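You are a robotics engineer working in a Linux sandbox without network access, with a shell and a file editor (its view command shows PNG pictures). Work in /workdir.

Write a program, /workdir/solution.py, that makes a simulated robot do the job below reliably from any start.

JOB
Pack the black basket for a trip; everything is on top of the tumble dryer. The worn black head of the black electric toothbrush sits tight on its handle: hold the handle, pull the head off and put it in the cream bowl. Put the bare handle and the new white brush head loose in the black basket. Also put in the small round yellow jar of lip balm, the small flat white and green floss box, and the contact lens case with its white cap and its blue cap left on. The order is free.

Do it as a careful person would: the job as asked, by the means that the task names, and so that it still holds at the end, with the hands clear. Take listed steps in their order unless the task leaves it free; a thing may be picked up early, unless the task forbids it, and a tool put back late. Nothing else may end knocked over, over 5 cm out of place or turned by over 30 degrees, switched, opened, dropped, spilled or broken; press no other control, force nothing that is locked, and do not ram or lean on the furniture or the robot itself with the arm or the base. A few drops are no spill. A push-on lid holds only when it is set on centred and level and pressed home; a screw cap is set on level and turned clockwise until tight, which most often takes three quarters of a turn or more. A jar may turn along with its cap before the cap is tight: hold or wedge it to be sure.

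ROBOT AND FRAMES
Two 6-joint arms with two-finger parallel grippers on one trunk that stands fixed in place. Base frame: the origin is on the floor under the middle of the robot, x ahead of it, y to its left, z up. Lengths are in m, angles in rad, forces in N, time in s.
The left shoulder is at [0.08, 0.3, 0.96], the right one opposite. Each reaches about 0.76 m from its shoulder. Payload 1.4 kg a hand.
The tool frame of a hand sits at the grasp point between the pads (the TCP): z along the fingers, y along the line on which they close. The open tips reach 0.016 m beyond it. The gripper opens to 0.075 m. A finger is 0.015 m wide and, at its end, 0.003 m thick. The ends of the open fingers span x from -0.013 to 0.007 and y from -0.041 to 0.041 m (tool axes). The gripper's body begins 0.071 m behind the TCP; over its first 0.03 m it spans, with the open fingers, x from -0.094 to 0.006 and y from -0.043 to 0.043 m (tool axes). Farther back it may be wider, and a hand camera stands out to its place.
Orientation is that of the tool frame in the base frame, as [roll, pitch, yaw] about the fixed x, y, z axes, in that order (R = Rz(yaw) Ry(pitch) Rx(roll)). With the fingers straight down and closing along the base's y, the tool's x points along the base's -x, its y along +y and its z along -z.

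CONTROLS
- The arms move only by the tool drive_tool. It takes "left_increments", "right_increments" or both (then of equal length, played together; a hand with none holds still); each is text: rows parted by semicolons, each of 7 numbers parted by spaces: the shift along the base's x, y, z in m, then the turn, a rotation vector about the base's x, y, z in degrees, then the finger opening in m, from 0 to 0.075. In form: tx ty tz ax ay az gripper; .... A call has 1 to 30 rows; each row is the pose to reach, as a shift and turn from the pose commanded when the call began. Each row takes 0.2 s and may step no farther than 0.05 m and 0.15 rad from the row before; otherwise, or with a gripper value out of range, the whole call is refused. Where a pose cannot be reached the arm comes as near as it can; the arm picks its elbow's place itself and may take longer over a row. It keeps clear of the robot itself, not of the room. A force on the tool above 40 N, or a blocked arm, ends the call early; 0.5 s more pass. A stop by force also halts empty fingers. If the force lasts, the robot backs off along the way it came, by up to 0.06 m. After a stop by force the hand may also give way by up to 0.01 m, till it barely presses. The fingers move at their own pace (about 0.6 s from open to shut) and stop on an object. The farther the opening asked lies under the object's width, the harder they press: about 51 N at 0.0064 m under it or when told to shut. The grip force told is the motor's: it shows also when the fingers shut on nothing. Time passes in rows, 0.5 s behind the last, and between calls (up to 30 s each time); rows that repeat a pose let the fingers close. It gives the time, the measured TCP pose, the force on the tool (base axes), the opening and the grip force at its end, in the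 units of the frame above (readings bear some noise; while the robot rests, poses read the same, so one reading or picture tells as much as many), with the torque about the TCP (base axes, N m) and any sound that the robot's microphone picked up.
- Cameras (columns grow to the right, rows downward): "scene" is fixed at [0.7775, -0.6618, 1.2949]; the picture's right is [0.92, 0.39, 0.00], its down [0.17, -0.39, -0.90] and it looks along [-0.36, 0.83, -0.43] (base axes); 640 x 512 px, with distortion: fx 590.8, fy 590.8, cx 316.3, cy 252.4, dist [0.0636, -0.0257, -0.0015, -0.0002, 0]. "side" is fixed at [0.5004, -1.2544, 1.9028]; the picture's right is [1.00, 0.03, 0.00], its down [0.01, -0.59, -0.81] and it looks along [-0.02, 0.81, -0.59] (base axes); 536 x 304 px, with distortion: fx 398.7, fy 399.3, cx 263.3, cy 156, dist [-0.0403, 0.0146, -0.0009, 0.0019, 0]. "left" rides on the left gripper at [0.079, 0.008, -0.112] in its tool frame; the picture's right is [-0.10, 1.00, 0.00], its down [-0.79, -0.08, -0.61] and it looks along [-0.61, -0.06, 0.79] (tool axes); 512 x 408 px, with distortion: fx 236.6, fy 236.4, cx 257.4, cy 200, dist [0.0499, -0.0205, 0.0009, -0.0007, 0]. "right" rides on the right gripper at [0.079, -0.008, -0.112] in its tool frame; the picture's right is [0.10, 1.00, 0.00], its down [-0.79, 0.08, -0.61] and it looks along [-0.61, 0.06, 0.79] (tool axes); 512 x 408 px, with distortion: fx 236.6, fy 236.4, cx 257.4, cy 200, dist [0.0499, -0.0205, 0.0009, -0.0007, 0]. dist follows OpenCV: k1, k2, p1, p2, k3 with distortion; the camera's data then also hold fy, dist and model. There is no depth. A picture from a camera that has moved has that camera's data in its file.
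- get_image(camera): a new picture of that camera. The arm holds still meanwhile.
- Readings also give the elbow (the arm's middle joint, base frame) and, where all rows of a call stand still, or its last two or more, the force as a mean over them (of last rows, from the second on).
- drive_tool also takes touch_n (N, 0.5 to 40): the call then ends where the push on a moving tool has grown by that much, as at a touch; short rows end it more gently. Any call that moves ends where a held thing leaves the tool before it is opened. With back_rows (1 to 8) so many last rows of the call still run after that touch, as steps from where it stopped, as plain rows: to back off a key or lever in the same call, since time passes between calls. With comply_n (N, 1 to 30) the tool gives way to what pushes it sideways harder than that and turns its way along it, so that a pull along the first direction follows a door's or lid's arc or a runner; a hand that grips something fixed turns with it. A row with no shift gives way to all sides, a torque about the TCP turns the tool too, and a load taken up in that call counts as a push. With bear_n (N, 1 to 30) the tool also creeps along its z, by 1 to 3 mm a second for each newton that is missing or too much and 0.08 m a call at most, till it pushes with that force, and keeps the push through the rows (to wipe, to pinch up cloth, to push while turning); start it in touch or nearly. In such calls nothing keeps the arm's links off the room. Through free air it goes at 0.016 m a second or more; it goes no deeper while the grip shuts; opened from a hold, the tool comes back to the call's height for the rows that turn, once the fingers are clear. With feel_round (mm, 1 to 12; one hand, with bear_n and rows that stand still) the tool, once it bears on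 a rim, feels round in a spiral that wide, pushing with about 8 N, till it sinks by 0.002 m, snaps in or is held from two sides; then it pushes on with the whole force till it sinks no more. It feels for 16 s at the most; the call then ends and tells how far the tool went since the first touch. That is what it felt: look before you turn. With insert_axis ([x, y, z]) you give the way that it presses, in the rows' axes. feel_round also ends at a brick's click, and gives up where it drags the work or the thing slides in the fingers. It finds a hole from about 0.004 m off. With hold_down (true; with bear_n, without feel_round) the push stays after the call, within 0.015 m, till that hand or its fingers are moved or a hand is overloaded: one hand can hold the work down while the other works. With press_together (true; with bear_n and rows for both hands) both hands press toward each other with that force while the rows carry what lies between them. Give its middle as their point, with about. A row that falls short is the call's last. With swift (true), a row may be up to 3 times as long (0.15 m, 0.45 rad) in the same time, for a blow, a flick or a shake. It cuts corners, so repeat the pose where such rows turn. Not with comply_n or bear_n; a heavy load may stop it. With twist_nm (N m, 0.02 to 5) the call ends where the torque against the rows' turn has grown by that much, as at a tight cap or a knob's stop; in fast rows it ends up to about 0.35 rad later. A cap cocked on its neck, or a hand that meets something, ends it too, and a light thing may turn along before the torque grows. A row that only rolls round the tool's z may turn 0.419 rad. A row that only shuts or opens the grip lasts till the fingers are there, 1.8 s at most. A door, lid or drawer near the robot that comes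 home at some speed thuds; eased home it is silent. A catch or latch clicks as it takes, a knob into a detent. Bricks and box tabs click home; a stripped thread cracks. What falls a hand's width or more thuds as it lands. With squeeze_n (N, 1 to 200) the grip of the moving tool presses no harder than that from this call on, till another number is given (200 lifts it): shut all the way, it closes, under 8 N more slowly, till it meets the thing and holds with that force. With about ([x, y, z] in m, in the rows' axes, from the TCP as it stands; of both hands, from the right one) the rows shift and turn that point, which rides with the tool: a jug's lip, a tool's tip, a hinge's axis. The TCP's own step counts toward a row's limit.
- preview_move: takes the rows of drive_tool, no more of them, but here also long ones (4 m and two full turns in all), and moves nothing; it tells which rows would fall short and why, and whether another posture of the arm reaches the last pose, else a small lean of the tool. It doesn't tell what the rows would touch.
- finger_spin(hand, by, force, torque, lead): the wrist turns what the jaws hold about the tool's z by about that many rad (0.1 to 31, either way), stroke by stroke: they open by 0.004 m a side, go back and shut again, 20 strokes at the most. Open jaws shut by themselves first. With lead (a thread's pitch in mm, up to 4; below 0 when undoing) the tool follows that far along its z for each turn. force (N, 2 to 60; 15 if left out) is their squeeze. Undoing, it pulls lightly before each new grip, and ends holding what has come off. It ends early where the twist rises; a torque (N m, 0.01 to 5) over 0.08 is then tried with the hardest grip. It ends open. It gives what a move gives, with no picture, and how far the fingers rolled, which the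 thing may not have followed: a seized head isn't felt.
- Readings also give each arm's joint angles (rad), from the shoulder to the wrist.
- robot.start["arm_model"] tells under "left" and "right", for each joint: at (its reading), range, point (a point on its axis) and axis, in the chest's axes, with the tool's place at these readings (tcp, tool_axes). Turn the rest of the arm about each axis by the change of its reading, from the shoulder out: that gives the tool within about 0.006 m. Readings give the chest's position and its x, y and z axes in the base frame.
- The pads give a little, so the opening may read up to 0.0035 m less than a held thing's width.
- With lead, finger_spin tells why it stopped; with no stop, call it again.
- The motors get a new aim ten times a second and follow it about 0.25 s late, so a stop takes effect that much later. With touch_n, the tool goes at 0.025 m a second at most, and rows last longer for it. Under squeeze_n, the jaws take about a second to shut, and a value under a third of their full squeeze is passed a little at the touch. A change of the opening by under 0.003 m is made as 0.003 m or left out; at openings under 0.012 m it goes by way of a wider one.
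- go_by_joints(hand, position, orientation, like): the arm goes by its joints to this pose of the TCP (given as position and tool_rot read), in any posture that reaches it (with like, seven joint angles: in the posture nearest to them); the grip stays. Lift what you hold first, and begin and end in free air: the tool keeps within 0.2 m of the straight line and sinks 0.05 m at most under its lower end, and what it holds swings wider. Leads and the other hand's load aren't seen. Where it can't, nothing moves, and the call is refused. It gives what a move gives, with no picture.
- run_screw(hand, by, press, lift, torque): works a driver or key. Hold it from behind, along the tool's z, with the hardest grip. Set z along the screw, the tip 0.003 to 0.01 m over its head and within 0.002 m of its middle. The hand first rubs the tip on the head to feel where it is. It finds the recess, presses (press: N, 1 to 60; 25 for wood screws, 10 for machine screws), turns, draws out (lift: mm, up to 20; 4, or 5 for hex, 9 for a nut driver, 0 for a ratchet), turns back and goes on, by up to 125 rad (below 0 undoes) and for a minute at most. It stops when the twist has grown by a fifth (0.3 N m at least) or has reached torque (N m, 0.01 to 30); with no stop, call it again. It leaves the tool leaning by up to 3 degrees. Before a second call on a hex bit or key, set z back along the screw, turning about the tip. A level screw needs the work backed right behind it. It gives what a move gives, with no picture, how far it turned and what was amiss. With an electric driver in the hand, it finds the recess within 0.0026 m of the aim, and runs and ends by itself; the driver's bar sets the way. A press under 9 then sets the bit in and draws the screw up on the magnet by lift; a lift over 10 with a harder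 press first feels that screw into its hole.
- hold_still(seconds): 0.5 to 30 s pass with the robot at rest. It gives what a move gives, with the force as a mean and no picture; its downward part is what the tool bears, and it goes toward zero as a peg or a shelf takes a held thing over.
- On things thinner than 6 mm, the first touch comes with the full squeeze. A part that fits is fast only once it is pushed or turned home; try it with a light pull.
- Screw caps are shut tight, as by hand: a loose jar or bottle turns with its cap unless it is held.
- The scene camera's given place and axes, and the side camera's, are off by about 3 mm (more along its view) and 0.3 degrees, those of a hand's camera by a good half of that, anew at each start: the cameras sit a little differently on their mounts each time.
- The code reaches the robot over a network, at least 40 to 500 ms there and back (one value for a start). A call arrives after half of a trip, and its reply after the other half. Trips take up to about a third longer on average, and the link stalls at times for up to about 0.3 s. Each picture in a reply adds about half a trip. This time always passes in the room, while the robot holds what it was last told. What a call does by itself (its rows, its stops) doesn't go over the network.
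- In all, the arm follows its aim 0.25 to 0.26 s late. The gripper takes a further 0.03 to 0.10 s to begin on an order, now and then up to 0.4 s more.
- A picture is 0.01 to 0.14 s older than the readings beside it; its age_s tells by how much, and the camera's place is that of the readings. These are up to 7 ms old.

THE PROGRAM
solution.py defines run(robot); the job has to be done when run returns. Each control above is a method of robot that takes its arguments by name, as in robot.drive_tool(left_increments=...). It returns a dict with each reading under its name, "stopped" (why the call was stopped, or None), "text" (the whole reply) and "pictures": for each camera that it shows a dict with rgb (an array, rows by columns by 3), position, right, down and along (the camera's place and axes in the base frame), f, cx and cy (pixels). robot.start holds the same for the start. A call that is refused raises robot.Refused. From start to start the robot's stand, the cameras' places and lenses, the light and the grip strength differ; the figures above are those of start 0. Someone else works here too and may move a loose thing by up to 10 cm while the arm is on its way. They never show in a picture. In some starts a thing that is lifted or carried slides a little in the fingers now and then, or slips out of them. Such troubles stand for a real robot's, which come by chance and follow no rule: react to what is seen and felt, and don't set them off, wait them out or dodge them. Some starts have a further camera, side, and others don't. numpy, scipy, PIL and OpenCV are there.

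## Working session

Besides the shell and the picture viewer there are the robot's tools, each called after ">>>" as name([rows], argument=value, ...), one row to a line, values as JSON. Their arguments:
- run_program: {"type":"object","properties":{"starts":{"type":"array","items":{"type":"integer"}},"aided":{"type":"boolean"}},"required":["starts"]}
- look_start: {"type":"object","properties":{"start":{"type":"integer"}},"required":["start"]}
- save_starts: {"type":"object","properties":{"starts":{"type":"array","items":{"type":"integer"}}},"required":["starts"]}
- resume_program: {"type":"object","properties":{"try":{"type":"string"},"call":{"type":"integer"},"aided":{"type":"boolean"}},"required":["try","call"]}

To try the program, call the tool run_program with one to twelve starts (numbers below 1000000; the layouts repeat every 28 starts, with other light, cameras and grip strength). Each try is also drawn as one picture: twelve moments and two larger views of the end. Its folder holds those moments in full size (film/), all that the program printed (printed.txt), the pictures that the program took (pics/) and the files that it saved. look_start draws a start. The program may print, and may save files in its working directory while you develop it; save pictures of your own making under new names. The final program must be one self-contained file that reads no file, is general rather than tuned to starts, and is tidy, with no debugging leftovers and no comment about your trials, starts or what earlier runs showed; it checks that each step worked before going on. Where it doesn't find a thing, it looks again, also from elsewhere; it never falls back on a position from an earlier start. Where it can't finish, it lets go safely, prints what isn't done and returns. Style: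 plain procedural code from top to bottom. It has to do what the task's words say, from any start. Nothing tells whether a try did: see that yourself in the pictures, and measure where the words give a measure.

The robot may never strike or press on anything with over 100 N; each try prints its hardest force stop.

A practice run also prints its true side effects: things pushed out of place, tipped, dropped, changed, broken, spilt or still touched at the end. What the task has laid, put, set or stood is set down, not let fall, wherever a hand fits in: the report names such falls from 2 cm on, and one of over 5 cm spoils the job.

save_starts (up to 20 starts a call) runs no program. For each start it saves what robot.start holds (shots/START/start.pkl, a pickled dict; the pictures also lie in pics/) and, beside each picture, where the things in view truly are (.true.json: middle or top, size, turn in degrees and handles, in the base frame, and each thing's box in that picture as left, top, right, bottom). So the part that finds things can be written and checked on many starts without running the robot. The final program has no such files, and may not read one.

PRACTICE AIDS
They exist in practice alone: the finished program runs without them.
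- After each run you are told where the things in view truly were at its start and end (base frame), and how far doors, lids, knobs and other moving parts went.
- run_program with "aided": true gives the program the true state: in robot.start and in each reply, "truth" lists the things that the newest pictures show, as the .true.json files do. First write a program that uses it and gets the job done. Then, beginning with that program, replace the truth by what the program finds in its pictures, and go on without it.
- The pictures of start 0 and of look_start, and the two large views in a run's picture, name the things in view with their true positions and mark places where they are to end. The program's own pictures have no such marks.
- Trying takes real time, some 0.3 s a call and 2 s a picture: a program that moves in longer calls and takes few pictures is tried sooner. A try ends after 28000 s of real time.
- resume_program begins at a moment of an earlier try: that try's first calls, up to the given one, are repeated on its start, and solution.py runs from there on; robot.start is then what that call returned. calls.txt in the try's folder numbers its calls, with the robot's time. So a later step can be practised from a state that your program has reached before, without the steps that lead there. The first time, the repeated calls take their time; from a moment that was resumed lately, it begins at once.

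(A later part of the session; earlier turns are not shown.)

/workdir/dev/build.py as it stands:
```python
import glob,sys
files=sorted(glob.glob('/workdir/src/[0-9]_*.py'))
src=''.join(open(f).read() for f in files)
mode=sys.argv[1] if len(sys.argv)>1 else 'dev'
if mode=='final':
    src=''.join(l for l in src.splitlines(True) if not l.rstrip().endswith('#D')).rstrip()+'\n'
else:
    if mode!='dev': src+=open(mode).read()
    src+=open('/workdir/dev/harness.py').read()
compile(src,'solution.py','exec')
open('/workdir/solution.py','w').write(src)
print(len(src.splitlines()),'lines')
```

View /workdir/dev/v.png

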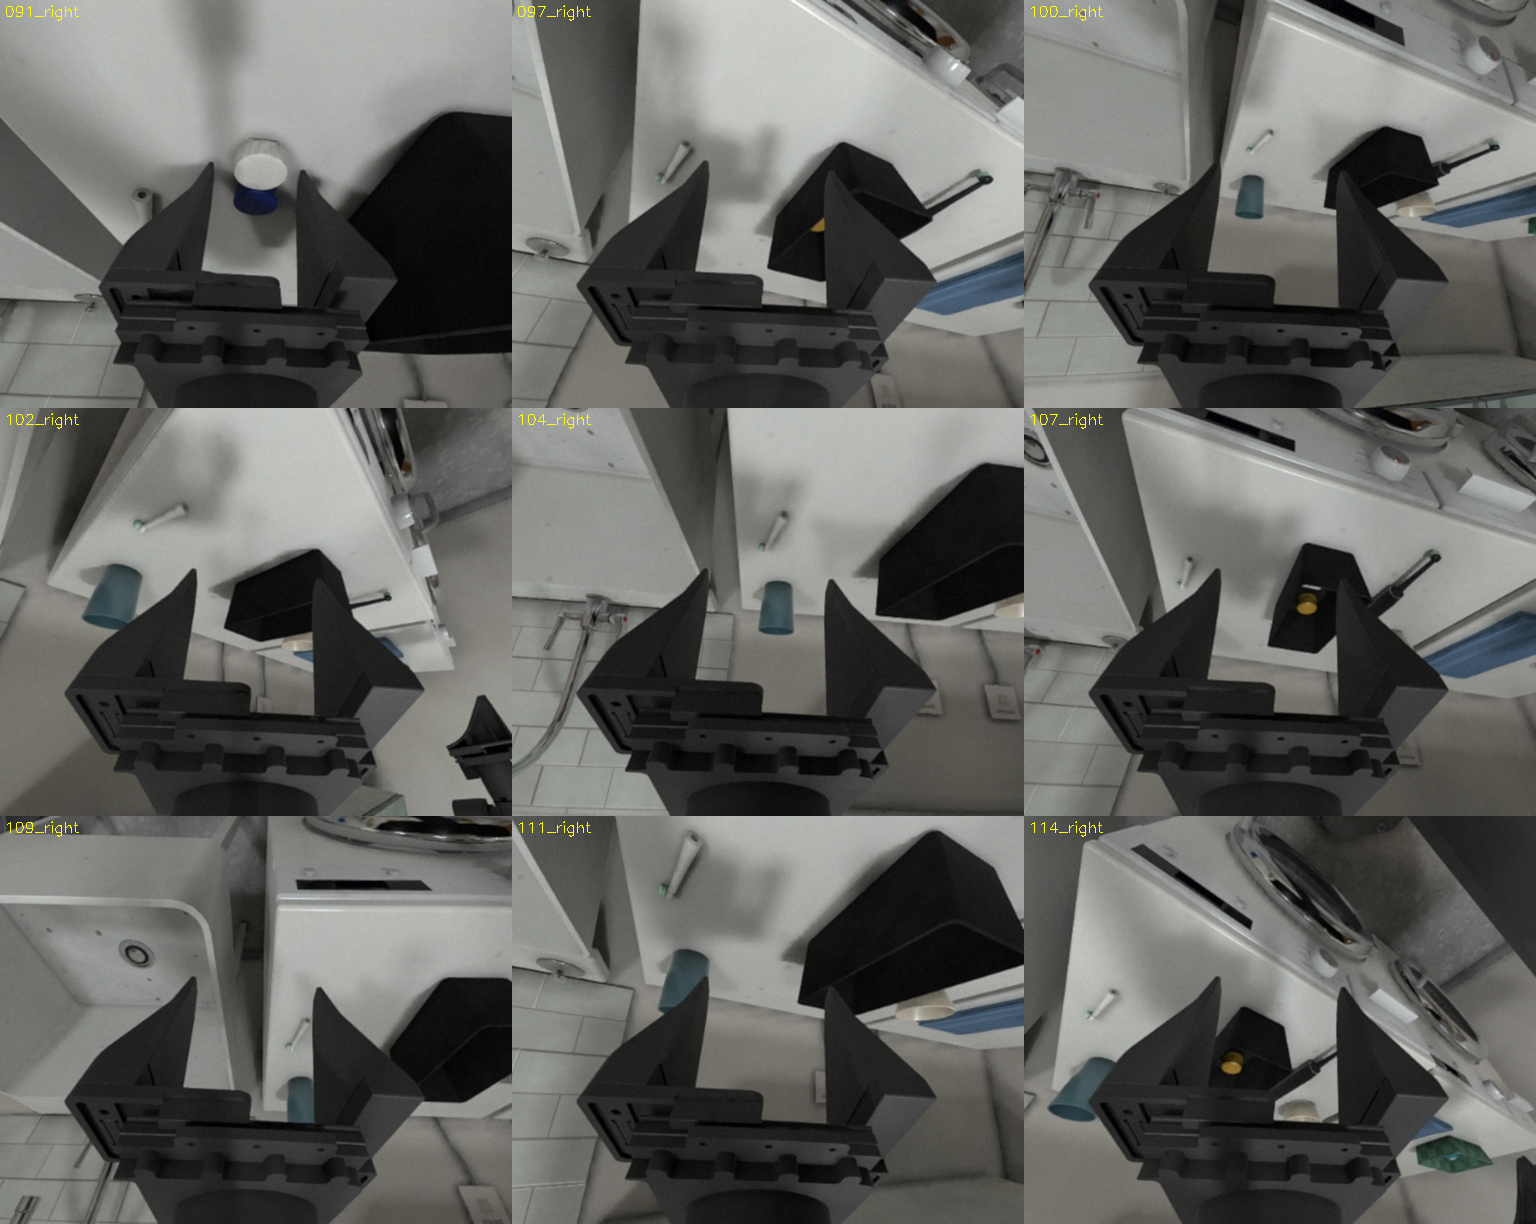

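```bash
cd /workdir && python dev/build.py final && cp solution.py dev/final_v12.py && rm -rf dev/src_v12 && cp -r src dev/src_v12 && wc -l solution.py && awk 'length>120' solution.py | wc -l && grep -nE "log\(|peek|#D|truth|open\(|pickle|print\(|start [0-9]|trial" solution.py; python -m pyflakes solution.py 2>&1 | head; sed -n 1,345p solution.py
```

```text
1737 lines
1737 solution.py
0
381:def footprint(view, bodies, pose, margin):
411:        hidden |= footprint(view, bodies, tool_pose(hand), 4 if hand == camera else 7)
420:        black=-np.log(np.minimum(light, 0.7) + 0.05) / 0.5,
421:        white=np.log(np.maximum(light, 0.15)) / 0.05,
566:            taken |= footprint(view, [thing_points(other)], pose, 10)
568:            taken |= footprint(view, [thing_points(other)], pose, 5)
616:        hidden |= footprint(view, [body for _, body in THINGS[load]["parts"]], tool_pose(hand) @ pose, 8)
618:        hidden |= footprint(view, [THINGS["basket"]["parts"][0][1]], state["places"]["basket"], 3)
620:        hidden |= footprint(view, [upright([(0, 0.035), (0.04, 0.07), (0.07, 0.07)])], state["places"]["bowl"], 3)
707:    opening = footprint(view, [rim], state["places"][vessel], 0) & ~view["hidden"]
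1734:            print("A call was refused:", refusal)
1737:            print(f"Not done: the {name} is not known to be in the {vessel}.")
python3.13: No module named pyflakes
"""Pack the black basket and put the toothbrush's worn head in the cream bowl.

Things are found by fitting their outlines to the hand cameras' pictures. The
basket's outline also tells how far each arm's joints lie from their readings.
Poses are 4 x 4 matrices in the base frame; lengths are in m, angles in rad.
"""
import cv2
import numpy as np
from scipy.spatial import cKDTree
from scipy.spatial.transform import Rotation

HANDS = ("left", "right")
DEG = np.pi / 180
JOINTS = [0, 1, 3, 4, 5, 6]
APPLIANCE_HEIGHT = 0.85
WORK_X = (0.28, 0.82)
WORK_Y = (-0.42, 0.50)
FULL_OPEN = 0.075
ROW_STEP = 0.025
LONG_STEP = 0.045
ROW_TURN = 0.12
FAR = 0.03
BERTH = 0.028
WALL = 0.003
FLOOR = 0.003
BLOCKED = 0.02
PULL = 0.16
CRAMPED = -0.09
HOPELESS = -0.3

# Where each thing goes, and the x and y aimed at in that vessel.
GOALS = {"floss": ("basket", -0.04, 0), "lip balm": ("basket", 0.058, 0.015), "lens case": ("basket", 0.01, 0),
         "new head": ("basket", -0.02, 0.022), "worn head": ("bowl", 0, 0), "handle": ("basket", 0, -0.012)}
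COLOURED = ("floss", "lip balm", "lens case")

state = {}


# ---------------------------------------------------------------- geometry

def shift(x=0.0, y=0.0, z=0.0):
    x, y, z = np.broadcast_arrays(x, y, z)
    pose = np.tile(np.eye(4), x.shape + (1, 1))
    pose[..., :3, 3] = np.stack([x, y, z], -1)
    return pose


def turn(axis, angle):
    angle = np.asarray(angle, float)
    i, j = {"x": (1, 2), "y": (2, 0), "z": (0, 1)}[axis]
    pose = np.tile(np.eye(4), angle.shape + (1, 1))
    pose[..., i, i] = pose[..., j, j] = np.cos(angle)
    pose[..., j, i] = np.sin(angle)
    pose[..., i, j] = -np.sin(angle)
    return pose


def twist(values):
    """The pose for a shift and a rotation vector."""
    values = np.asarray(values, float)
    pose = shift(values[..., 0], values[..., 1], values[..., 2])
    spins = Rotation.from_rotvec(values[..., 3:6].reshape(-1, 3).copy())
    pose[..., :3, :3] = spins.as_matrix().reshape(values.shape[:-1] + (3, 3))
    return pose


def difference(start, end):
    """Shift and rotation vector, in base axes, from one pose to another."""
    spin = Rotation.from_matrix(end[:3, :3] @ start[:3, :3].T).as_rotvec()
    return np.r_[end[:3, 3] - start[:3, 3], spin]


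def displaced(pose, values):
    """The pose shifted, and turned about its own origin, in base axes."""
    result = twist(values) @ pose
    result[..., :3, 3] = pose[..., :3, 3] + np.asarray(values)[..., :3]
    return result


def inv(pose):
    return np.linalg.inv(pose)


def moved(pose, points):
    return points @ np.swapaxes(pose[..., :3, :3], -1, -2) + pose[..., None, :3, 3]


def heading(pose):
    return np.arctan2(pose[..., 1, 0], pose[..., 0, 0])


def pointing(yaw, pitch, roll=0.0):
    """Fingers down, leaning ahead by pitch, rolled sideways, then turned by yaw."""
    return turn("z", yaw) @ turn("x", roll) @ turn("y", np.pi - np.asarray(pitch))


def combinations(*ranges):
    return [axis.ravel() for axis in np.meshgrid(*ranges, indexing="ij")]


def span(low, high, step):
    return np.arange(low, high + step / 2, step)


# ---------------------------------------------------------------- the things

def slab(half_length, half_width, corner, z, x=0.0):
    """Points round a level rectangle with rounded corners."""
    points = []
    for quarter, (sx, sy) in enumerate([(1, 1), (-1, 1), (-1, -1), (1, -1)]):
        for angle in (quarter + np.linspace(0, 1, 7)) * np.pi / 2:
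            points.append([x + sx * (half_length - corner) + corner * np.cos(angle),
                           sy * (half_width - corner) + corner * np.sin(angle), z])
    return np.array(points)


def upright(profile, x=0.0):
    """Points of a round upright body, from pairs of height and radius."""
    return np.concatenate([slab(radius, radius, radius, z, x) for z, radius in profile])


def lying(profile, z, x=0.0):
    """Points of a round body that lies along x, from pairs of place and radius."""
    return upright(profile)[:, [2, 0, 1]] + [x, 0, z]


def patch(start, end, half_width, z):
    """A grid of points on a level rectangle."""
    return np.transpose(combinations(np.linspace(start, end, 8), np.linspace(-half_width, half_width, 9), [z]))


def in_layers(lower, upper, count):
    return np.concatenate([lower + share * (upper - lower) for share in np.linspace(0, 1, count)])


HANDLE_AXIS = 0.015
HEAD_AXIS = 0.006
HEAD_ON_HANDLE = -0.116
HANDLE = [(-0.075, 0.0056), (-0.0706, 0.0118), (-0.045, 0.0137), (-0.01, 0.0135), (0.02, 0.0131),
          (0.0724, 0.012), (0.0754, 0.009)]
STEM = [(-0.029, 0.0031), (-0.005, 0.0041), (0.018, 0.005), (0.041, 0.006)]
STEM_TAPER = 0.09
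TIP = [(-0.040, 0.002), (-0.038, 0.0047), (-0.034, 0.006), (-0.030, 0.0047), (-0.028, 0.002)]

# parts: convex bodies with their colours; anchor: a point in the part that the colour mark
# picks out; size: half length, half width, corner radius, height, taper; period: the turn
# after which the thing looks the same; grips: place along x, the hand's yaw and its
# leeway in degrees, the width between the fingers and the best pitch in degrees; ends: grips
# by which a long thing can be drawn away from a wall; signs: patches that have to show a mark
# on a least share of their points; least: the least share of each colour's outline on edges;
# lookalikes: things that show the same mark, so that they have to be found and masked first;
# halo: how many grid steps the anchor may lie from the mark; fallen: other ways in which it may
# lie after a fall, and narrowest: its least width then; covered: its first part is under the others;
# sag: how far the soft joints let the hand sink when it carries the thing.
THINGS = {
    "basket": dict(
        parts=[("black", in_layers(slab(0.0847, 0.040, 0.003, 0), slab(0.0943, 0.049, 0.005, 0.09), 2))],
        halo=4, mark="jet", anchor=(0, 0, 0.045), size=(0.0945, 0.0495, 0.006, 0.09, 0.0095), period=180),
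    "bowl": dict(
        parts=[("cream", upright([(0, 0.0315), (0.022, 0.0416), (0.046, 0.047)]))],
        signs=[("cream", patch(-0.025, 0.025, 0.025, 0.046), 0.5)], least=[0.8],
        mark="cream", anchor=(0, 0, 0.03), size=(0.048, 0.048, 0.048, 0.046, 0.014), period=0),
    "mug": dict(
        parts=[("teal", upright([(0, 0.0302), (0.096, 0.0338)]))],
        mark="teal", anchor=(0, 0, 0.05), size=(0.036, 0.036, 0.036, 0.097, 0), period=0),
    "lip balm": dict(
        parts=[("yellow", upright([(0.001, 0.0175), (0.026, 0.0175)]))],
        mark="yellow", anchor=(0, 0, 0.014), size=(0.018, 0.018, 0.018, 0.026, 0), period=0,
        grips=[(0.0, 0, 180, 0.036, 25)], narrowest=0.026, fallen=["lying jar"], sag=0.01),
    "lying jar": dict(
        parts=[("yellow", lying([(-0.0125, 0.0175), (0.0125, 0.0175)], 0.018))],
        mark="yellow", anchor=(0, 0, 0.018), size=(0.013, 0.018, 0.002, 0.036, 0), period=180),
    "lens case": dict(
        parts=[("blue", upright([(0.005, 0.015), (0.016, 0.015)], 0.016)),
               ("white", upright([(0.011, 0.015), (0.016, 0.015)], -0.016))],
        least=[0.65, 0.5], mark="blue", anchor=(0.016, 0, 0.014), size=(0.031, 0.015, 0.015, 0.016, 0), period=360,
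        grips=[(0.0, 0, 0, 0.028, 20), (0.0, 180, 0, 0.028, 20)], fallen=["upturned case"]),
    "upturned case": dict(
        parts=[("blue", upright([(0.001, 0.015), (0.011, 0.015)], 0.016)),
               ("white", in_layers(slab(0.028, 0.009, 0.001, 0.014), slab(0.028, 0.009, 0.001, 0.016), 2))]
        + [("white", upright([(0.011, 0.012), (0.016, 0.012)], x)) for x in (-0.016, 0.016)],
        least=[0.7, 0.65], covered=True, halo=3,
        mark="blue", anchor=(0.016, 0, 0), size=(0.031, 0.015, 0.015, 0.016, 0), period=360),
    "floss": dict(
        parts=[("green", np.concatenate([slab(0.004, 0.0205, 0.002, 0.0145, 0.0195),
                                         slab(0.002, 0.021, 0.002, 0.003, 0.023)])),
               ("white", slab(0.0195, 0.0195, 0.004, 0.015, -0.004))],
        signs=[("print", patch(0.003, 0.010, 0.012, 0.016), 0.0)], least=[0.65, 0.0],
        mark="green", anchor=(0.021, 0, 0.014), size=(0.025, 0.021, 0.004, 0.016, 0), period=360,
        grips=[(-0.005, 0, 0, 0.042, 20), (0.0, 180, 0, 0.042, 20),
               (0.0, 90, 0, 0.05, 20), (0.0, -90, 0, 0.05, 20)]),
    "new head": dict(
        parts=[("white", lying([(place, radius - 0.001) for place, radius in STEM], HEAD_AXIS + 0.001, -0.005))],
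        signs=[("mint", patch(-0.041, -0.027, 0.012, HEAD_AXIS), 0.06),
               ("pale", patch(-0.03, 0.025, 0.011, HEAD_AXIS), 0.8)],
        least=[0.72], lookalikes=("floss", "toothbrush", "worn head"), halo=2,
        mark="mint", anchor=(-0.034, 0, HEAD_AXIS), size=(0.041, 0.008, 0.006, 0.013, 0), period=360,
        grips=[(0.008, 0, 0, 0.0095, 20), (0.008, 180, 0, 0.0095, 20)]),
    "worn head": dict(
        parts=[("black", lying(STEM, HEAD_AXIS)), ("black", lying(TIP, HEAD_AXIS))],
        signs=[("mint", patch(-0.044, -0.024, 0.018, HEAD_AXIS), 0.02),
               ("light", patch(0.05, 0.062, 0.003, HEAD_AXIS), 0.3)], halo=2,
        mark="mint", anchor=(-0.034, 0, HEAD_AXIS), size=(0.041, 0.008, 0.006, 0.013, 0), period=360,
        grips=[(0.008, 0, 0, 0.0095, 20), (0.008, 180, 0, 0.0095, 20)]),
    "handle": dict(
        parts=[("black", lying(HANDLE, HANDLE_AXIS))],
        signs=[("jet", patch(-0.055, 0.055, 0.007, HANDLE_AXIS), 0.15)]
        + [("light", patch(side * 0.095, side * 0.115, 0.009, HANDLE_AXIS), 0.6) for side in (-1, 1)],
        mark="black", anchor=(0, 0, HANDLE_AXIS), size=(0.076, 0.014, 0.006, 0.028, 0), period=360,
        grips=[(0.005, 180, 0, 0.027, 20), (-0.005, 0, 0, 0.027, 20)], sag=0.018,
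        ends=[(along, way, 0, 0.026, 20) for along in (-0.06, 0.062) for way in (0, 180)]),
    "handle end on": dict(parts=[("black", lying(HANDLE[:-2] + [(0.075, 0.013)], HANDLE_AXIS))]),
    "toothbrush": dict(
        parts=[("black", lying(HANDLE, HANDLE_AXIS)),
               ("dark", lying(STEM, HANDLE_AXIS, HEAD_ON_HANDLE)),
               ("dark", lying(TIP, HANDLE_AXIS, HEAD_ON_HANDLE))],
        signs=[("jet", patch(-0.055, 0.055, 0.007, HANDLE_AXIS), 0.15)],
        mark="black", anchor=(-0.04, 0, HANDLE_AXIS), size=(0.117, 0.014, 0.006, 0.028, 0), middle=-0.041,
        period=360, grips=[(-0.045, 0, 0, 0.027, 32), (0.014, 180, 0, 0.027, 32)], sag=0.006,
        ends=[(along, way, 0, width, 20) for along, width in ((-0.135, 0.007), (-0.11, 0.01), (0.062, 0.025))
              for way in (0, 180)]),
}
# For the pull, the left hand has the toothbrush's head and the right hand its handle.
PULL_GRIPS = {"left": (-0.106, 0, 0, 0.01, 33), "right": (0.005, 180, 0, 0.027, 28)}


# ---------------------------------------------------------------- the arms

def forward(hand, angles):
    """The tool's pose at these joint angles."""
    model = state["arms"][hand]
    pose = state["chest"]
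    for joint, angle in zip(JOINTS, np.moveaxis(angles, -1, 0)):
        axis, point = np.array(model["axis"][joint]), np.array(model["point"][joint])
        spin = np.multiply.outer(angle - model["at"][joint], np.r_[0, 0, 0, axis / np.linalg.norm(axis)])
        pose = pose @ twist(spin + np.r_[point, 0, 0, 0]) @ shift(*-point)
    tool = shift(*model["tcp"])
    tool[:3, :3] = Rotation.from_matrix(np.transpose(model["tool_axes"])).as_matrix()
    return pose @ tool


def posture(hand, poses):
    """Heading, shoulder, elbow and wrist angles of the linkage, and its stretch (1 is straight)."""
    model = state["arms"][hand]
    point, axis = np.array(model["point"]), np.array(model["axis"])
    upper, fore = np.linalg.norm(point[3] - point[1]), np.linalg.norm(point[4] - point[3])
    crossing = point[6] + axis[6] * ((point[5] - point[6]) @ axis[6])
    local = inv(state["chest"]) @ poses
    wrist = moved(local, (np.array(model["tool_axes"]) @ (crossing - model["tcp"]))[None])[..., 0, :]
    yaw = np.arctan2(wrist[..., 1] - point[0, 1], wrist[..., 0] - point[0, 0])
    axes = turn("z", -yaw) @ local
    lean = np.arctan2(axes[..., 0, 2], -axes[..., 2, 2])
    side = np.arcsin(np.clip(axes[..., 1, 2], -1, 1))
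    rest = turn("x", -side) @ turn("y", lean) @ axes
    roll = np.arctan2(-rest[..., 0, 1], rest[..., 1, 1])
    link = np.linalg.norm(crossing - point[4])
    out = (np.linalg.norm(wrist[..., :2] - point[0, :2], axis=-1)
           - np.linalg.norm(point[1, :2] - point[0, :2]) - link * np.sin(lean))
    up = wrist[..., 2] - point[1, 2] + link * np.cos(lean)
    reach = np.hypot(out, up)
    elbow = np.arccos(np.clip((reach ** 2 - upper ** 2 - fore ** 2) / (2 * upper * fore), -1, 1))
    shoulder = np.arctan2(out, up) - np.arctan2(fore * np.sin(elbow), upper + fore * np.cos(elbow))
    angles = np.stack([yaw, shoulder, elbow, np.pi - lean - shoulder - elbow, side, roll], -1)
    return angles, reach / (upper + fore)


def inverse(hand, poses):
    """Joint angles for tool poses, and how much room the arm has left there (below 0: none)."""
    model = state["arms"][hand]
    axis, limits = np.array(model["axis"]), np.array(model["range"])[JOINTS]
    home = np.array(model["at"])[JOINTS]
    signs = np.sign([axis[0, 2], axis[1, 1], axis[3, 1], axis[4, 1], axis[5, 0], axis[6, 2]])
    linkage, stretch = posture(hand, poses)
    angles = home + signs * (linkage - posture(hand, forward(hand, home))[0])
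    read = angles - joint_errors(hand)
    room = np.minimum(read - limits[:, 0], limits[:, 1] - read).min(-1) - 0.06
    return angles, np.minimum(room, (0.982 - stretch) * 5)


def arm_slice(hand):
    return slice(0, 6) if hand == "left" else slice(6, 12)


def joint_errors(hand):
    return state["estimate"][arm_slice(hand)]


def read_pose(hand):
    pose = shift(*state["reading"][hand + "_position"])
    pose[:3, :3] = Rotation.from_euler("xyz", state["reading"][hand + "_tool_rot"]).as_matrix()
    return pose


def read_angles(hand):
    return np.array(state["reading"][hand + "_joint angles"])[JOINTS]


def correction(hand, angles, errors):
    """Takes a pose that rides on the hand from where it is read to where it is."""
    return forward(hand, angles + errors) @ inv(forward(hand, angles))


def tool_pose(hand):
    return correction(hand, read_angles(hand), joint_errors(hand)) @ read_pose(hand)


def finger_gap(hand):
    return state["reading"][hand + "_finger_gap"]


def top():
    """Height of the dryer's top."""
    return state["estimate"][12]


def on_top(x, y, yaw):
    return shift(x, y, top()) @ turn("z", yaw)


def begin(robot):
    """Sets up what is known at the start.

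    The estimate holds six joint errors for each arm, the top's height and the basket's x, y and yaw.
    """
    start = robot.start
    chest = shift(*start["chest position"])
    chest[:3, :3] = np.transpose(start["chest axes"])
    state.clear()
    state.update(robot=robot, reading=start, arms=start["arm_model"], chest=chest,
                 estimate=np.r_[np.zeros(12), APPLIANCE_HEIGHT, 0, 0, 0],
                 spread=np.diag(np.r_[np.zeros(12), 0.004, 1, 1, 1] ** 2),
                 places={}, held={}, packed={}, commanded={}, gaps={}, widths={}, lost={},
                 resting=["mug", "bowl", "lip balm", "floss", "lens case", "toothbrush", "new head"])
    for hand in HANDS:
        angles = read_angles(hand)
        tool = forward(hand, angles)
        lever = np.transpose([difference(tool, forward(hand, angles + 1e-4 * unit))[:3] / 1e-4
                              for unit in np.eye(6)])
        certainty = np.eye(6) / (3.5 * DEG) ** 2 + lever.T @ lever / 0.004 ** 2
        state["spread"][arm_slice(hand), arm_slice(hand)] = inv(certainty)
        state["commanded"][hand] = read_pose(hand)
        state["gaps"][hand] = FULL_OPEN


# ---------------------------------------------------------------- seeing
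```

>>> run_program(starts=[140,141,142,143,144,145,146,147,148,149,150,151])

```text
start 140: the program ran to its end; ended at 315 s after 195 calls; force stops 0; side effects: none; picture: runs/059_start140/film.png
truly, at the start (base frame, m): electric toothbrush middle [0.556, 0.12, 0.866], turned -90.0 degrees; black brush basket top [0.53, -0.02, 0.853], turned 0.0 degrees; lip balm jar middle [0.59, -0.13, 0.863], turned -90.0 degrees; sealed floss box middle [0.52, 0.22, 0.858], turned -90.0 degrees; contact lens case middle [0.5, -0.14, 0.856], turned 0.0 degrees; new brush head middle [0.569, -0.231, 0.856], turned 0.0 degrees; tumble dryer start button middle [0.354, -0.235, 0.76], slid to -0.0 (shut 0.0, open 0.002); tumble dryer water tank middle [0.428, 0.208, 0.768], slid to 0.0 (shut 0.0, open 0.2); washing machine start button middle [0.374, 0.395, 0.76], slid to -0.0 (shut 0.0, open 0.002); white lens case cap middle [0.484, -0.14, 0.86], turned 0.0 degrees; worn brush head middle [0.439, 0.12, 0.865], turned -90.0 degrees; blue lens case cap middle [0.516, -0.14, 0.86], turned 0.0 degrees; tumble dryer power button middle [0.354, -0.13, 0.76], slid to -0.0 (shut 0.0, open 0.002); washing machine power button middle [0.374, 0.5, 0.76], slid to -0.0 (shut 0.0, open 0.002); lather bowl middle [0.65, 0.22, 0.873], turned -90.0 degrees; tumble dryer program dial middle [0.346, 0.025, 0.776], turned to 0.0 degrees (shut 0.0, open 315.0)
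truly, at the end (base frame, m): electric toothbrush middle [0.541, -0.025, 0.89], turned -67.0 degrees; black brush basket top [0.53, -0.021, 0.853], turned 0.0 degrees; lip balm jar middle [0.58, -0.004, 0.867], turned -65.0 degrees; sealed floss box middle [0.506, -0.032, 0.862], turned -180.0 degrees; new brush head middle [0.485, -0.013, 0.874], turned 72.0 degrees; tumble dryer start button middle [0.354, -0.235, 0.76], slid to -0.0 (shut 0.0, open 0.002); tumble dryer water tank middle [0.428, 0.208, 0.768], slid to 0.0 (shut 0.0, open 0.2); tumble dryer power button middle [0.354, -0.13, 0.76], slid to -0.0 (shut 0.0, open 0.002); blue hand towel middle [0.631, 0.485, 0.858], its own corners [[0.478, 0.384, 0.855], [0.778, 0.384, 0.854], [0.779, 0.392, 0.863], [0.481, 0.393, 0.864]], 58% lying open; washing machine program dial middle [0.366, 0.655, 0.776], turned to 0.0 degrees (shut 0.0, open 315.0); lather bowl middle [0.65, 0.22, 0.873], turned -90.0 degrees; worn brush head middle [0.661, 0.219, 0.881], turned 151.0 degrees; white lens case cap middle [0.543, -0.042, 0.868], turned 91.0 degrees; black brush basket middle [0.53, -0.021, 0.895], turned 0.0 degrees; tumble dryer program dial middle [0.346, 0.025, 0.776], turned to 0.0 degrees (shut 0.0, open 315.0); laundry pod middle [0.549, 0.68, 0.863], turned -86.0 degrees
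truly, parts that move: tumble dryer start button slides from 0 (shut) to 2 (open) mm: -0 at the start, -0 to -0 on the way, -0 at the end; tumble dryer water tank slides from 0 (shut) to 200 (open) mm: 0 at the start, 0 to 0 on the way, 0 at the end; washing machine start button slides from 0 (shut) to 2 (open) mm: -0 at the start, -0 to -0 on the way, -0 at the end; tumble dryer power button slides from 0 (shut) to 2 (open) mm: -0 at the start, -0 to -0 on the way, -0 at the end; washing machine power button slides from 0 (shut) to 2 (open) mm: -0 at the start, -0 to -0 on the way, -0 at the end; tumble dryer program dial turns from 0 (shut) to 315 (open) degrees: 0 at the start, 0 to 0 on the way, 0 at the end; washing machine program dial turns from 0 (shut) to 315 (open) degrees: 0 at the start, 0 to 0 on the way, 0 at the end; toothbrush power button slides from 0 (shut) to 3 (open) mm: -0 at the start, -0 to -0 on the way, -0 at the end

start 141: the program ran to its end; ended at 333 s after 209 calls; force stops 0; side effects: none; picture: runs/059_start141/film.png
truly, at the start (base frame, m): electric toothbrush middle [0.506, 0.22, 0.866], turned -90.0 degrees; black brush basket top [0.48, 0.08, 0.853], turned 0.0 degrees; lip balm jar middle [0.54, -0.03, 0.863], turned -90.0 degrees; sealed floss box middle [0.47, 0.32, 0.858], turned -90.0 degrees; contact lens case middle [0.45, -0.04, 0.856], turned 0.0 degrees; new brush head middle [0.519, -0.131, 0.856], turned 0.0 degrees; worn brush head middle [0.389, 0.22, 0.865], turned -90.0 degrees; tumble dryer water tank middle [0.378, 0.308, 0.768], slid to 0.0 (shut 0.0, open 0.2); lather bowl middle [0.6, 0.32, 0.873], turned -90.0 degrees; tumble dryer program dial middle [0.296, 0.125,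 0.776], turned to 0.0 degrees (shut 0.0, open 315.0); black brush basket middle [0.48, 0.08, 0.895], turned 0.0 degrees; white lens case cap middle [0.434, -0.04, 0.86], turned 0.0 degrees; blue lens case cap middle [0.466, -0.04, 0.86], turned 0.0 degrees; blue hand towel middle [0.581, 0.585, 0.858], its own corners [[0.428, 0.484, 0.855], [0.728, 0.484, 0.854], [0.729, 0.492, 0.863], [0.431, 0.493, 0.864]], 58% lying open; tooth mug middle [0.7, -0.1, 0.898], turned -90.0 degrees
truly, at the end (base frame, m): electric toothbrush middle [0.475, 0.089, 0.889], turned 122.0 degrees; black brush basket top [0.48, 0.08, 0.853], turned 0.0 degrees; lip balm jar middle [0.531, 0.099, 0.867], turned -77.0 degrees; sealed floss box middle [0.447, 0.071, 0.862], turned -90.0 degrees; new brush head middle [0.453, 0.108, 0.87], turned -103.0 degrees; tumble dryer water tank middle [0.378, 0.308, 0.768], slid to 0.0 (shut 0.0, open 0.2); worn brush head middle [0.604, 0.319, 0.882], turned 87.0 degrees; lather bowl middle [0.606, 0.322, 0.873], turned -90.0 degrees; tumble dryer start button middle [0.304, -0.135, 0.76], slid to -0.0 (shut 0.0, open 0.002); tumble dryer program dial middle [0.296, 0.125, 0.776], turned to 0.0 degrees (shut 0.0, open 315.0); black brush basket middle [0.48, 0.08, 0.895], turned 0.0 degrees; blue lens case cap middle [0.497, 0.098, 0.864], turned 89.0 degrees; blue hand towel middle [0.581, 0.585, 0.858], its own corners [[0.428, 0.484, 0.855], [0.728, 0.484, 0.854], [0.729, 0.492, 0.863], [0.431, 0.493, 0.864]], 58% lying open; white lens case cap middle [0.496, 0.066, 0.864], turned 89.0 degrees
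truly, parts that move: tumble dryer water tank slides from 0 (shut) to 200 (open) mm: 0 at the start, 0 to 0 on the way, 0 at the end; tumble dryer program dial turns from 0 (shut) to 315 (open) degrees: 0 at the start, 0 to 0 on the way, 0 at the end; tumble dryer power button slides from 0 (shut) to 2 (open) mm: -0 at the start, -0 to -0 on the way, -0 at the end; toothbrush power button slides from 0 (shut) to 3 (open) mm: -0 at the start, -0 to -0 on the way, -0 at the end; tumble dryer start button slides from 0 (shut) to 2 (open) mm: -0 at the start, -0 to -0 on the way, -0 at the end

start 142: the program ran to its end; ended at 410 s after 198 calls; force stops 0; side effects: none; picture: runs/059_start142/film.png
truly, at the start (base frame, m): electric toothbrush middle [0.506, 0.17, 0.866], turned -90.0 degrees; black brush basket top [0.48, 0.03, 0.853], turned 0.0 degrees; lip balm jar middle [0.54, -0.08, 0.863], turned -90.0 degrees; sealed floss box middle [0.47, 0.27, 0.858], turned -90.0 degrees; contact lens case middle [0.45, -0.09, 0.856], turned 0.0 degrees; new brush head middle [0.519, -0.181, 0.856], turned 0.0 degrees; tumble dryer water tank middle [0.378, 0.258, 0.768], slid to 0.0 (shut 0.0, open 0.2); worn brush head middle [0.389, 0.17, 0.865], turned -90.0 degrees; tumble dryer start button middle [0.304, -0.185, 0.76], slid to -0.0 (shut 0.0, open 0.002); washing machine start button middle [0.324, 0.445, 0.76], slid to -0.0 (shut 0.0, open 0.002); lather bowl middle [0.6, 0.27, 0.873], turned -90.0 degrees; white lens case cap middle [0.434, -0.09, 0.86], turned 0.0 degrees; blue lens case cap middle [0.466, -0.09, 0.86], turned 0.0 degrees; tumble dryer program dial middle [0.296, 0.075, 0.776], turned to 0.0 degrees (shut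 0.0, open 315.0); black brush basket middle [0.48, 0.03, 0.895], turned 0.0 degrees; blue hand towel middle [0.581, 0.535, 0.858], its own corners [[0.428, 0.434, 0.855], [0.728, 0.434, 0.854], [0.729, 0.442, 0.863], [0.431, 0.443, 0.864]], 58% lying open
truly, at the end (base frame, m): electric toothbrush middle [0.49, 0.018, 0.885], turned 62.0 degrees; black brush basket top [0.48, 0.03, 0.853], turned 0.0 degrees; lip balm jar middle [0.525, 0.05, 0.867], turned -74.0 degrees; sealed floss box middle [0.442, 0.022, 0.862], turned -178.0 degrees; new brush head middle [0.455, 0.038, 0.876], turned 77.0 degrees; tumble dryer water tank middle [0.378, 0.258, 0.768], slid to 0.0 (shut 0.0, open 0.2); tumble dryer start button middle [0.304, -0.185, 0.76], slid to -0.0 (shut 0.0, open 0.002); lather bowl middle [0.6, 0.27, 0.873], turned -90.0 degrees; worn brush head middle [0.61, 0.273, 0.882], turned 152.0 degrees; blue hand towel middle [0.581, 0.535, 0.858], its own corners [[0.428, 0.434, 0.855], [0.728, 0.434, 0.854], [0.729, 0.442, 0.863], [0.431, 0.443, 0.864]], 58% lying open; tumble dryer program dial middle [0.296, 0.075, 0.776], turned to 0.0 degrees (shut 0.0, open 315.0); tumble dryer power button middle [0.304, -0.08, 0.76], slid to -0.0 (shut 0.0, open 0.002); blue lens case cap middle [0.489, 0.047, 0.865], turned 84.0 degrees; black brush basket middle [0.48, 0.03, 0.895], turned 0.0 degrees; white lens case cap middle [0.486, 0.015, 0.865], turned 84.0 degrees; washing machine program dial middle [0.316, 0.705, 0.776], turned to 0.0 degrees (shut 0.0, open 315.0)
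truly, parts that move: tumble dryer water tank slides from 0 (shut) to 200 (open) mm: 0 at the start, 0 to 0 on the way, 0 at the end; tumble dryer start button slides from 0 (shut) to 2 (open) mm: -0 at the start, -0 to -0 on the way, -0 at the end; washing machine start button slides from 0 (shut) to 2 (open) mm: -0 at the start, -0 to -0 on the way, -0 at the end; tumble dryer program dial turns from 0 (shut) to 315 (open) degrees: 0 at the start, 0 to 0 on the way, 0 at the end; washing machine program dial turns from 0 (shut) to 315 (open) degrees: 0 at the start, 0 to 0 on the way, 0 at the end; tumble dryer door turns from 0 (shut) to 130 (open) degrees: 0 at the start, 0 to 0 on the way, 0 at the end; toothbrush power button slides from 0 (shut) to 3 (open) mm: -0 at the start, -0 to -0 on the way, -0 at the end; tumble dryer power button slides from 0 (shut) to 2 (open) mm: -0 at the start, -0 to -0 on the way, -0 at the end

start 143: the program ran to its end; ended at 321 s after 198 calls; force stops 0; side effects: none; picture: runs/059_start143/film.png
truly, at the start (base frame, m): electric toothbrush middle [0.556, 0.12, 0.866], turned -90.0 degrees; black brush basket top [0.53, -0.02, 0.853], turned 0.0 degrees; lip balm jar middle [0.59, -0.13, 0.863], turned -90.0 degrees; sealed floss box middle [0.52, 0.22, 0.858], turned -90.0 degrees; contact lens case middle [0.5, -0.14, 0.856], turned 0.0 degrees; new brush head middle [0.569, -0.231, 0.856], turned 0.0 degrees; tumble dryer start button middle [0.354, -0.235, 0.76], slid to -0.0 (shut 0.0, open 0.002); tumble dryer water tank middle [0.428, 0.208, 0.768], slid to 0.0 (shut 0.0, open 0.2); washing machine start button middle [0.374, 0.395, 0.76], slid to -0.0 (shut 0.0, open 0.002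); white lens case cap middle [0.484, -0.14, 0.86], turned 0.0 degrees; worn brush head middle [0.439, 0.12, 0.865], turned -90.0 degrees; blue lens case cap middle [0.516, -0.14, 0.86], turned 0.0 degrees; tumble dryer power button middle [0.354, -0.13, 0.76], slid to -0.0 (shut 0.0, open 0.002); washing machine power button middle [0.374, 0.5, 0.76], slid to -0.0 (shut 0.0, open 0.002); lather bowl middle [0.65, 0.22, 0.873], turned -90.0 degrees; blue hand towel middle [0.631, 0.485, 0.858], its own corners [[0.478, 0.384, 0.855], [0.778, 0.384, 0.854], [0.779, 0.392, 0.863], [0.481, 0.393, 0.864]], 58% lying open
truly, at the end (base frame, m): electric toothbrush middle [0.52, 0.008, 0.882], turned 89.0 degrees; black brush basket top [0.53, -0.02, 0.853], turned 0.0 degrees; lip balm jar middle [0.582, -0.014, 0.867], turned -66.0 degrees; sealed floss box middle [0.509, -0.032, 0.862], turned -176.0 degrees; new brush head middle [0.488, -0.03, 0.873], turned 97.0 degrees; tumble dryer start button middle [0.354, -0.235, 0.76], slid to -0.0 (shut 0.0, open 0.002); tumble dryer water tank middle [0.428, 0.208, 0.768], slid to 0.0 (shut 0.0, open 0.2); tumble dryer power button middle [0.354, -0.13, 0.76], slid to -0.0 (shut 0.0, open 0.002); blue hand towel middle [0.631, 0.485, 0.858], its own corners [[0.478, 0.384, 0.855], [0.778, 0.384, 0.854], [0.779, 0.392, 0.863], [0.481, 0.393, 0.864]], 58% lying open; lather bowl middle [0.65, 0.22, 0.873], turned -90.0 degrees; worn brush head middle [0.66, 0.219, 0.882], turned 97.0 degrees; washing machine program dial middle [0.366, 0.655, 0.776], turned to 0.0 degrees (shut 0.0, open 315.0); tumble dryer program dial middle [0.346, 0.025, 0.776], turned to 0.0 degrees (shut 0.0, open 315.0); black brush basket middle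 [0.53, -0.02, 0.895], turned 0.0 degrees; white lens case cap middle [0.548, -0.034, 0.865], turned 99.0 degrees; blue lens case cap middle [0.543, -0.002, 0.864], turned 99.0 degrees
truly, parts that move: tumble dryer start button slides from 0 (shut) to 2 (open) mm: -0 at the start, -0 to -0 on the way, -0 at the end; tumble dryer water tank slides from 0 (shut) to 200 (open) mm: 0 at the start, 0 to 0 on the way, 0 at the end; washing machine start button slides from 0 (shut) to 2 (open) mm: -0 at the start, -0 to -0 on the way, -0 at the end; tumble dryer power button slides from 0 (shut) to 2 (open) mm: -0 at the start, -0 to -0 on the way, -0 at the end; washing machine power button slides from 0 (shut) to 2 (open) mm: -0 at the start, -0 to -0 on the way, -0 at the end; tumble dryer program dial turns from 0 (shut) to 315 (open) degrees: 0 at the start, 0 to 0 on the way, 0 at the end; washing machine program dial turns from 0 (shut) to 315 (open) degrees: 0 at the start, 0 to 0 on the way, 0 at the end; toothbrush power button slides from 0 (shut) to 3 (open) mm: -0 at the start, -0 to -0 on the way, -0 at the end

start 144: the program ran to its end; ended at 332 s after 203 calls; force stops 0; side effects: none; picture: runs/059_start144/film.png
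truly, at the start (base frame, m): electric toothbrush middle [0.506, 0.22, 0.866], turned -90.0 degrees; black brush basket top [0.48, 0.08, 0.853], turned 0.0 degrees; lip balm jar middle [0.54, -0.03, 0.863], turned -90.0 degrees; sealed floss box middle [0.47, 0.32, 0.858], turned -90.0 degrees; contact lens case middle [0.45, -0.04, 0.856], turned 0.0 degrees; new brush head middle [0.519, -0.131, 0.856], turned 0.0 degrees; worn brush head middle [0.389, 0.22, 0.865], turned -90.0 degrees; tumble dryer water tank middle [0.378, 0.308, 0.768], slid to 0.0 (shut 0.0, open 0.2); lather bowl middle [0.6, 0.32, 0.873], turned -90.0 degrees; tumble dryer program dial middle [0.296, 0.125, 0.776], turned to 0.0 degrees (shut 0.0, open 315.0); black brush basket middle [0.48, 0.08, 0.895], turned 0.0 degrees; white lens case cap middle [0.434, -0.04, 0.86], turned 0.0 degrees; blue lens case cap middle [0.466, -0.04, 0.86], turned 0.0 degrees; blue hand towel middle [0.581, 0.585, 0.858], its own corners [[0.428, 0.484, 0.855], [0.728, 0.484, 0.854], [0.729, 0.492, 0.863], [0.431, 0.493, 0.864]], 58% lying open; tooth mug middle [0.7, -0.1, 0.898], turned -90.0 degrees
truly, at the end (base frame, m): electric toothbrush middle [0.49, 0.072, 0.884], turned 85.0 degrees; black brush basket top [0.48, 0.08, 0.853], turned 0.0 degrees; lip balm jar middle [0.536, 0.099, 0.867], turned -22.0 degrees; sealed floss box middle [0.449, 0.073, 0.862], turned -180.0 degrees; new brush head middle [0.442, 0.094, 0.874], turned 97.0 degrees; tumble dryer water tank middle [0.378, 0.308, 0.768], slid to 0.0 (shut 0.0, open 0.2); lather bowl middle [0.6, 0.32, 0.873], turned -90.0 degrees; worn brush head middle [0.612, 0.315, 0.881], turned 158.0 degrees; tumble dryer start button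 middle [0.304, -0.135, 0.76], slid to -0.0 (shut 0.0, open 0.002); tumble dryer program dial middle [0.296, 0.125, 0.776], turned to 0.0 degrees (shut 0.0, open 315.0); black brush basket middle [0.48, 0.08, 0.895], turned 0.0 degrees; blue lens case cap middle [0.498, 0.098, 0.864], turned 85.0 degrees; white lens case cap middle [0.495, 0.067, 0.864], turned 85.0 degrees; blue hand towel middle [0.581, 0.585, 0.858], its own corners [[0.428, 0.484, 0.855], [0.728, 0.484, 0.854], [0.729, 0.492, 0.863], [0.431, 0.493, 0.864]], 58% lying open
truly, parts that move: tumble dryer water tank slides from 0 (shut) to 200 (open) mm: 0 at the start, 0 to 0 on the way, 0 at the end; tumble dryer program dial turns from 0 (shut) to 315 (open) degrees: 0 at the start, 0 to 0 on the way, 0 at the end; tumble dryer power button slides from 0 (shut) to 2 (open) mm: -0 at the start, -0 to -0 on the way, -0 at the end; tumble dryer door turns from 0 (shut) to 130 (open) degrees: 0 at the start, 0 to 0 on the way, 0 at the end; toothbrush power button slides from 0 (shut) to 3 (open) mm: -0 at the start, -0 to -0 on the way, -0 at the end; tumble dryer start button slides from 0 (shut) to 2 (open) mm: -0 at the start, -0 to -0 on the way, -0 at the end

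start 145: the program ran to its end; ended at 332 s after 198 calls; force stops 0; side effects: none; picture: runs/059_start145/film.png
truly, at the start (base frame, m): electric toothbrush middle [0.506, 0.17, 0.866], turned -90.0 degrees; lip balm jar middle [0.54, -0.08, 0.863], turned -90.0 degrees; sealed floss box middle [0.47, 0.27, 0.858], turned -90.0 degrees; contact lens case middle [0.45, -0.09, 0.856], turned 0.0 degrees; new brush head middle [0.519, -0.181, 0.856], turned 0.0 degrees; tumble dryer water tank middle [0.378, 0.258, 0.768], slid to 0.0 (shut 0.0, open 0.2); worn brush head middle [0.389, 0.17, 0.865], turned -90.0 degrees; tumble dryer start button middle [0.304, -0.185, 0.76], slid to -0.0 (shut 0.0, open 0.002); washing machine start button middle [0.324, 0.445, 0.76], slid to -0.0 (shut 0.0, open 0.002); lather bowl middle [0.6, 0.27, 0.873], turned -90.0 degrees; white lens case cap middle [0.434, -0.09, 0.86], turned 0.0 degrees; blue lens case cap middle [0.466, -0.09, 0.86], turned 0.0 degrees; tumble dryer program dial middle [0.296, 0.075, 0.776], turned to 0.0 degrees (shut 0.0, open 315.0); tumble dryer power button middle [0.304, -0.08, 0.76], slid to -0.0 (shut 0.0, open 0.002); black brush basket middle [0.48, 0.03, 0.895], turned 0.0 degrees; blue hand towel middle [0.581, 0.535, 0.858], its own corners [[0.428, 0.434, 0.855], [0.728, 0.434, 0.854], [0.729, 0.442, 0.863], [0.431, 0.443, 0.864]], 58% lying open
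truly, at the end (base frame, m): electric toothbrush middle [0.49, 0.05, 0.894], turned 97.0 degrees; black brush basket top [0.48, 0.03, 0.853], turned 0.0 degrees; lip balm jar middle [0.52, 0.043, 0.867], turned -84.0 degrees; sealed floss box middle [0.444, 0.024, 0.862], turned -177.0 degrees; new brush head middle [0.45, 0.048, 0.877], turned -65.0 degrees; tumble dryer water tank middle [0.378, 0.258, 0.768], slid to 0.0 (shut 0.0, open 0.2); tumble dryer start button middle [0.304, -0.185, 0.76], slid to -0.0 (shut 0.0, open 0.002); lather bowl middle [0.6, 0.27, 0.873], turned -90.0 degrees; worn brush head middle [0.613, 0.267, 0.882], turned 129.0 degrees; blue hand towel middle [0.581, 0.535, 0.858], its own corners [[0.428, 0.434, 0.855], [0.728, 0.434, 0.854], [0.729, 0.442, 0.863], [0.431, 0.443, 0.864]], 58% lying open; tumble dryer power button middle [0.304, -0.08, 0.76], slid to -0.0 (shut 0.0, open 0.002); tumble dryer program dial middle [0.296, 0.075, 0.776], turned to 0.0 degrees (shut 0.0, open 315.0); blue lens case cap middle [0.484, 0.044, 0.864], turned 87.0 degrees; black brush basket middle [0.48, 0.03, 0.895], turned 0.0 degrees; washing machine program dial middle [0.316, 0.705, 0.776], turned to 0.0 degrees (shut 0.0, open 315.0); white lens case cap middle [0.482, 0.012, 0.864], turned 87.0 degrees
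truly, parts that move: tumble dryer water tank slides from 0 (shut) to 200 (open) mm: 0 at the start, 0 to 0 on the way, 0 at the end; tumble dryer start button slides from 0 (shut) to 2 (open) mm: -0 at the start, -0 to -0 on the way, -0 at the end; washing machine start button slides from 0 (shut) to 2 (open) mm: -0 at the start, -0 to -0 on the way, -0 at the end; tumble dryer program dial turns from 0 (shut) to 315 (open) degrees: 0 at the start, 0 to 0 on the way, 0 at the end; tumble dryer power button slides from 0 (shut) to 2 (open) mm: -0 at the start, -0 to -0 on the way, -0 at the end; washing machine program dial turns from 0 (shut) to 315 (open) degrees: 0 at the start, 0 to 0 on the way, 0 at the end; toothbrush power button slides from 0 (shut) to 3 (open) mm: -0 at the start, -0 to -0 on the way, -0 at the end

start 146: the program ran to its end; ended at 326 s after 200 calls; force stops 0; side effects: none; picture: runs/059_start146/film.png
truly, at the start (base frame, m): electric toothbrush middle [0.556, 0.12, 0.866], turned -90.0 degrees; black brush basket top [0.53, -0.02, 0.853], turned 0.0 degrees; lip balm jar middle [0.59, -0.13, 0.863], turned -90.0 degrees; sealed floss box middle [0.52, 0.22, 0.858], turned -90.0 degrees; contact lens case middle [0.5, -0.14, 0.856], turned 0.0 degrees; new brush head middle [0.569, -0.231, 0.856], turned 0.0 degrees; tumble dryer start button middle [0.354, -0.235, 0.76], slid to -0.0 (shut 0.0, open 0.002); tumble dryer water tank middle [0.428, 0.208, 0.768], slid to 0.0 (shut 0.0, open 0.2); washing machine start button middle [0.374, 0.395, 0.76], slid to -0.0 (shut 0.0, open 0.002); white lens case cap middle [0.484, -0.14, 0.86], turned 0.0 degrees; worn brush head middle [0.439, 0.12, 0.865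], turned -90.0 degrees; blue lens case cap middle [0.516, -0.14, 0.86], turned 0.0 degrees; tumble dryer power button middle [0.354, -0.13, 0.76], slid to -0.0 (shut 0.0, open 0.002); washing machine power button middle [0.374, 0.5, 0.76], slid to -0.0 (shut 0.0, open 0.002); lather bowl middle [0.65, 0.22, 0.873], turned -90.0 degrees; tumble dryer program dial middle [0.346, 0.025, 0.776], turned to 0.0 degrees (shut 0.0, open 315.0)
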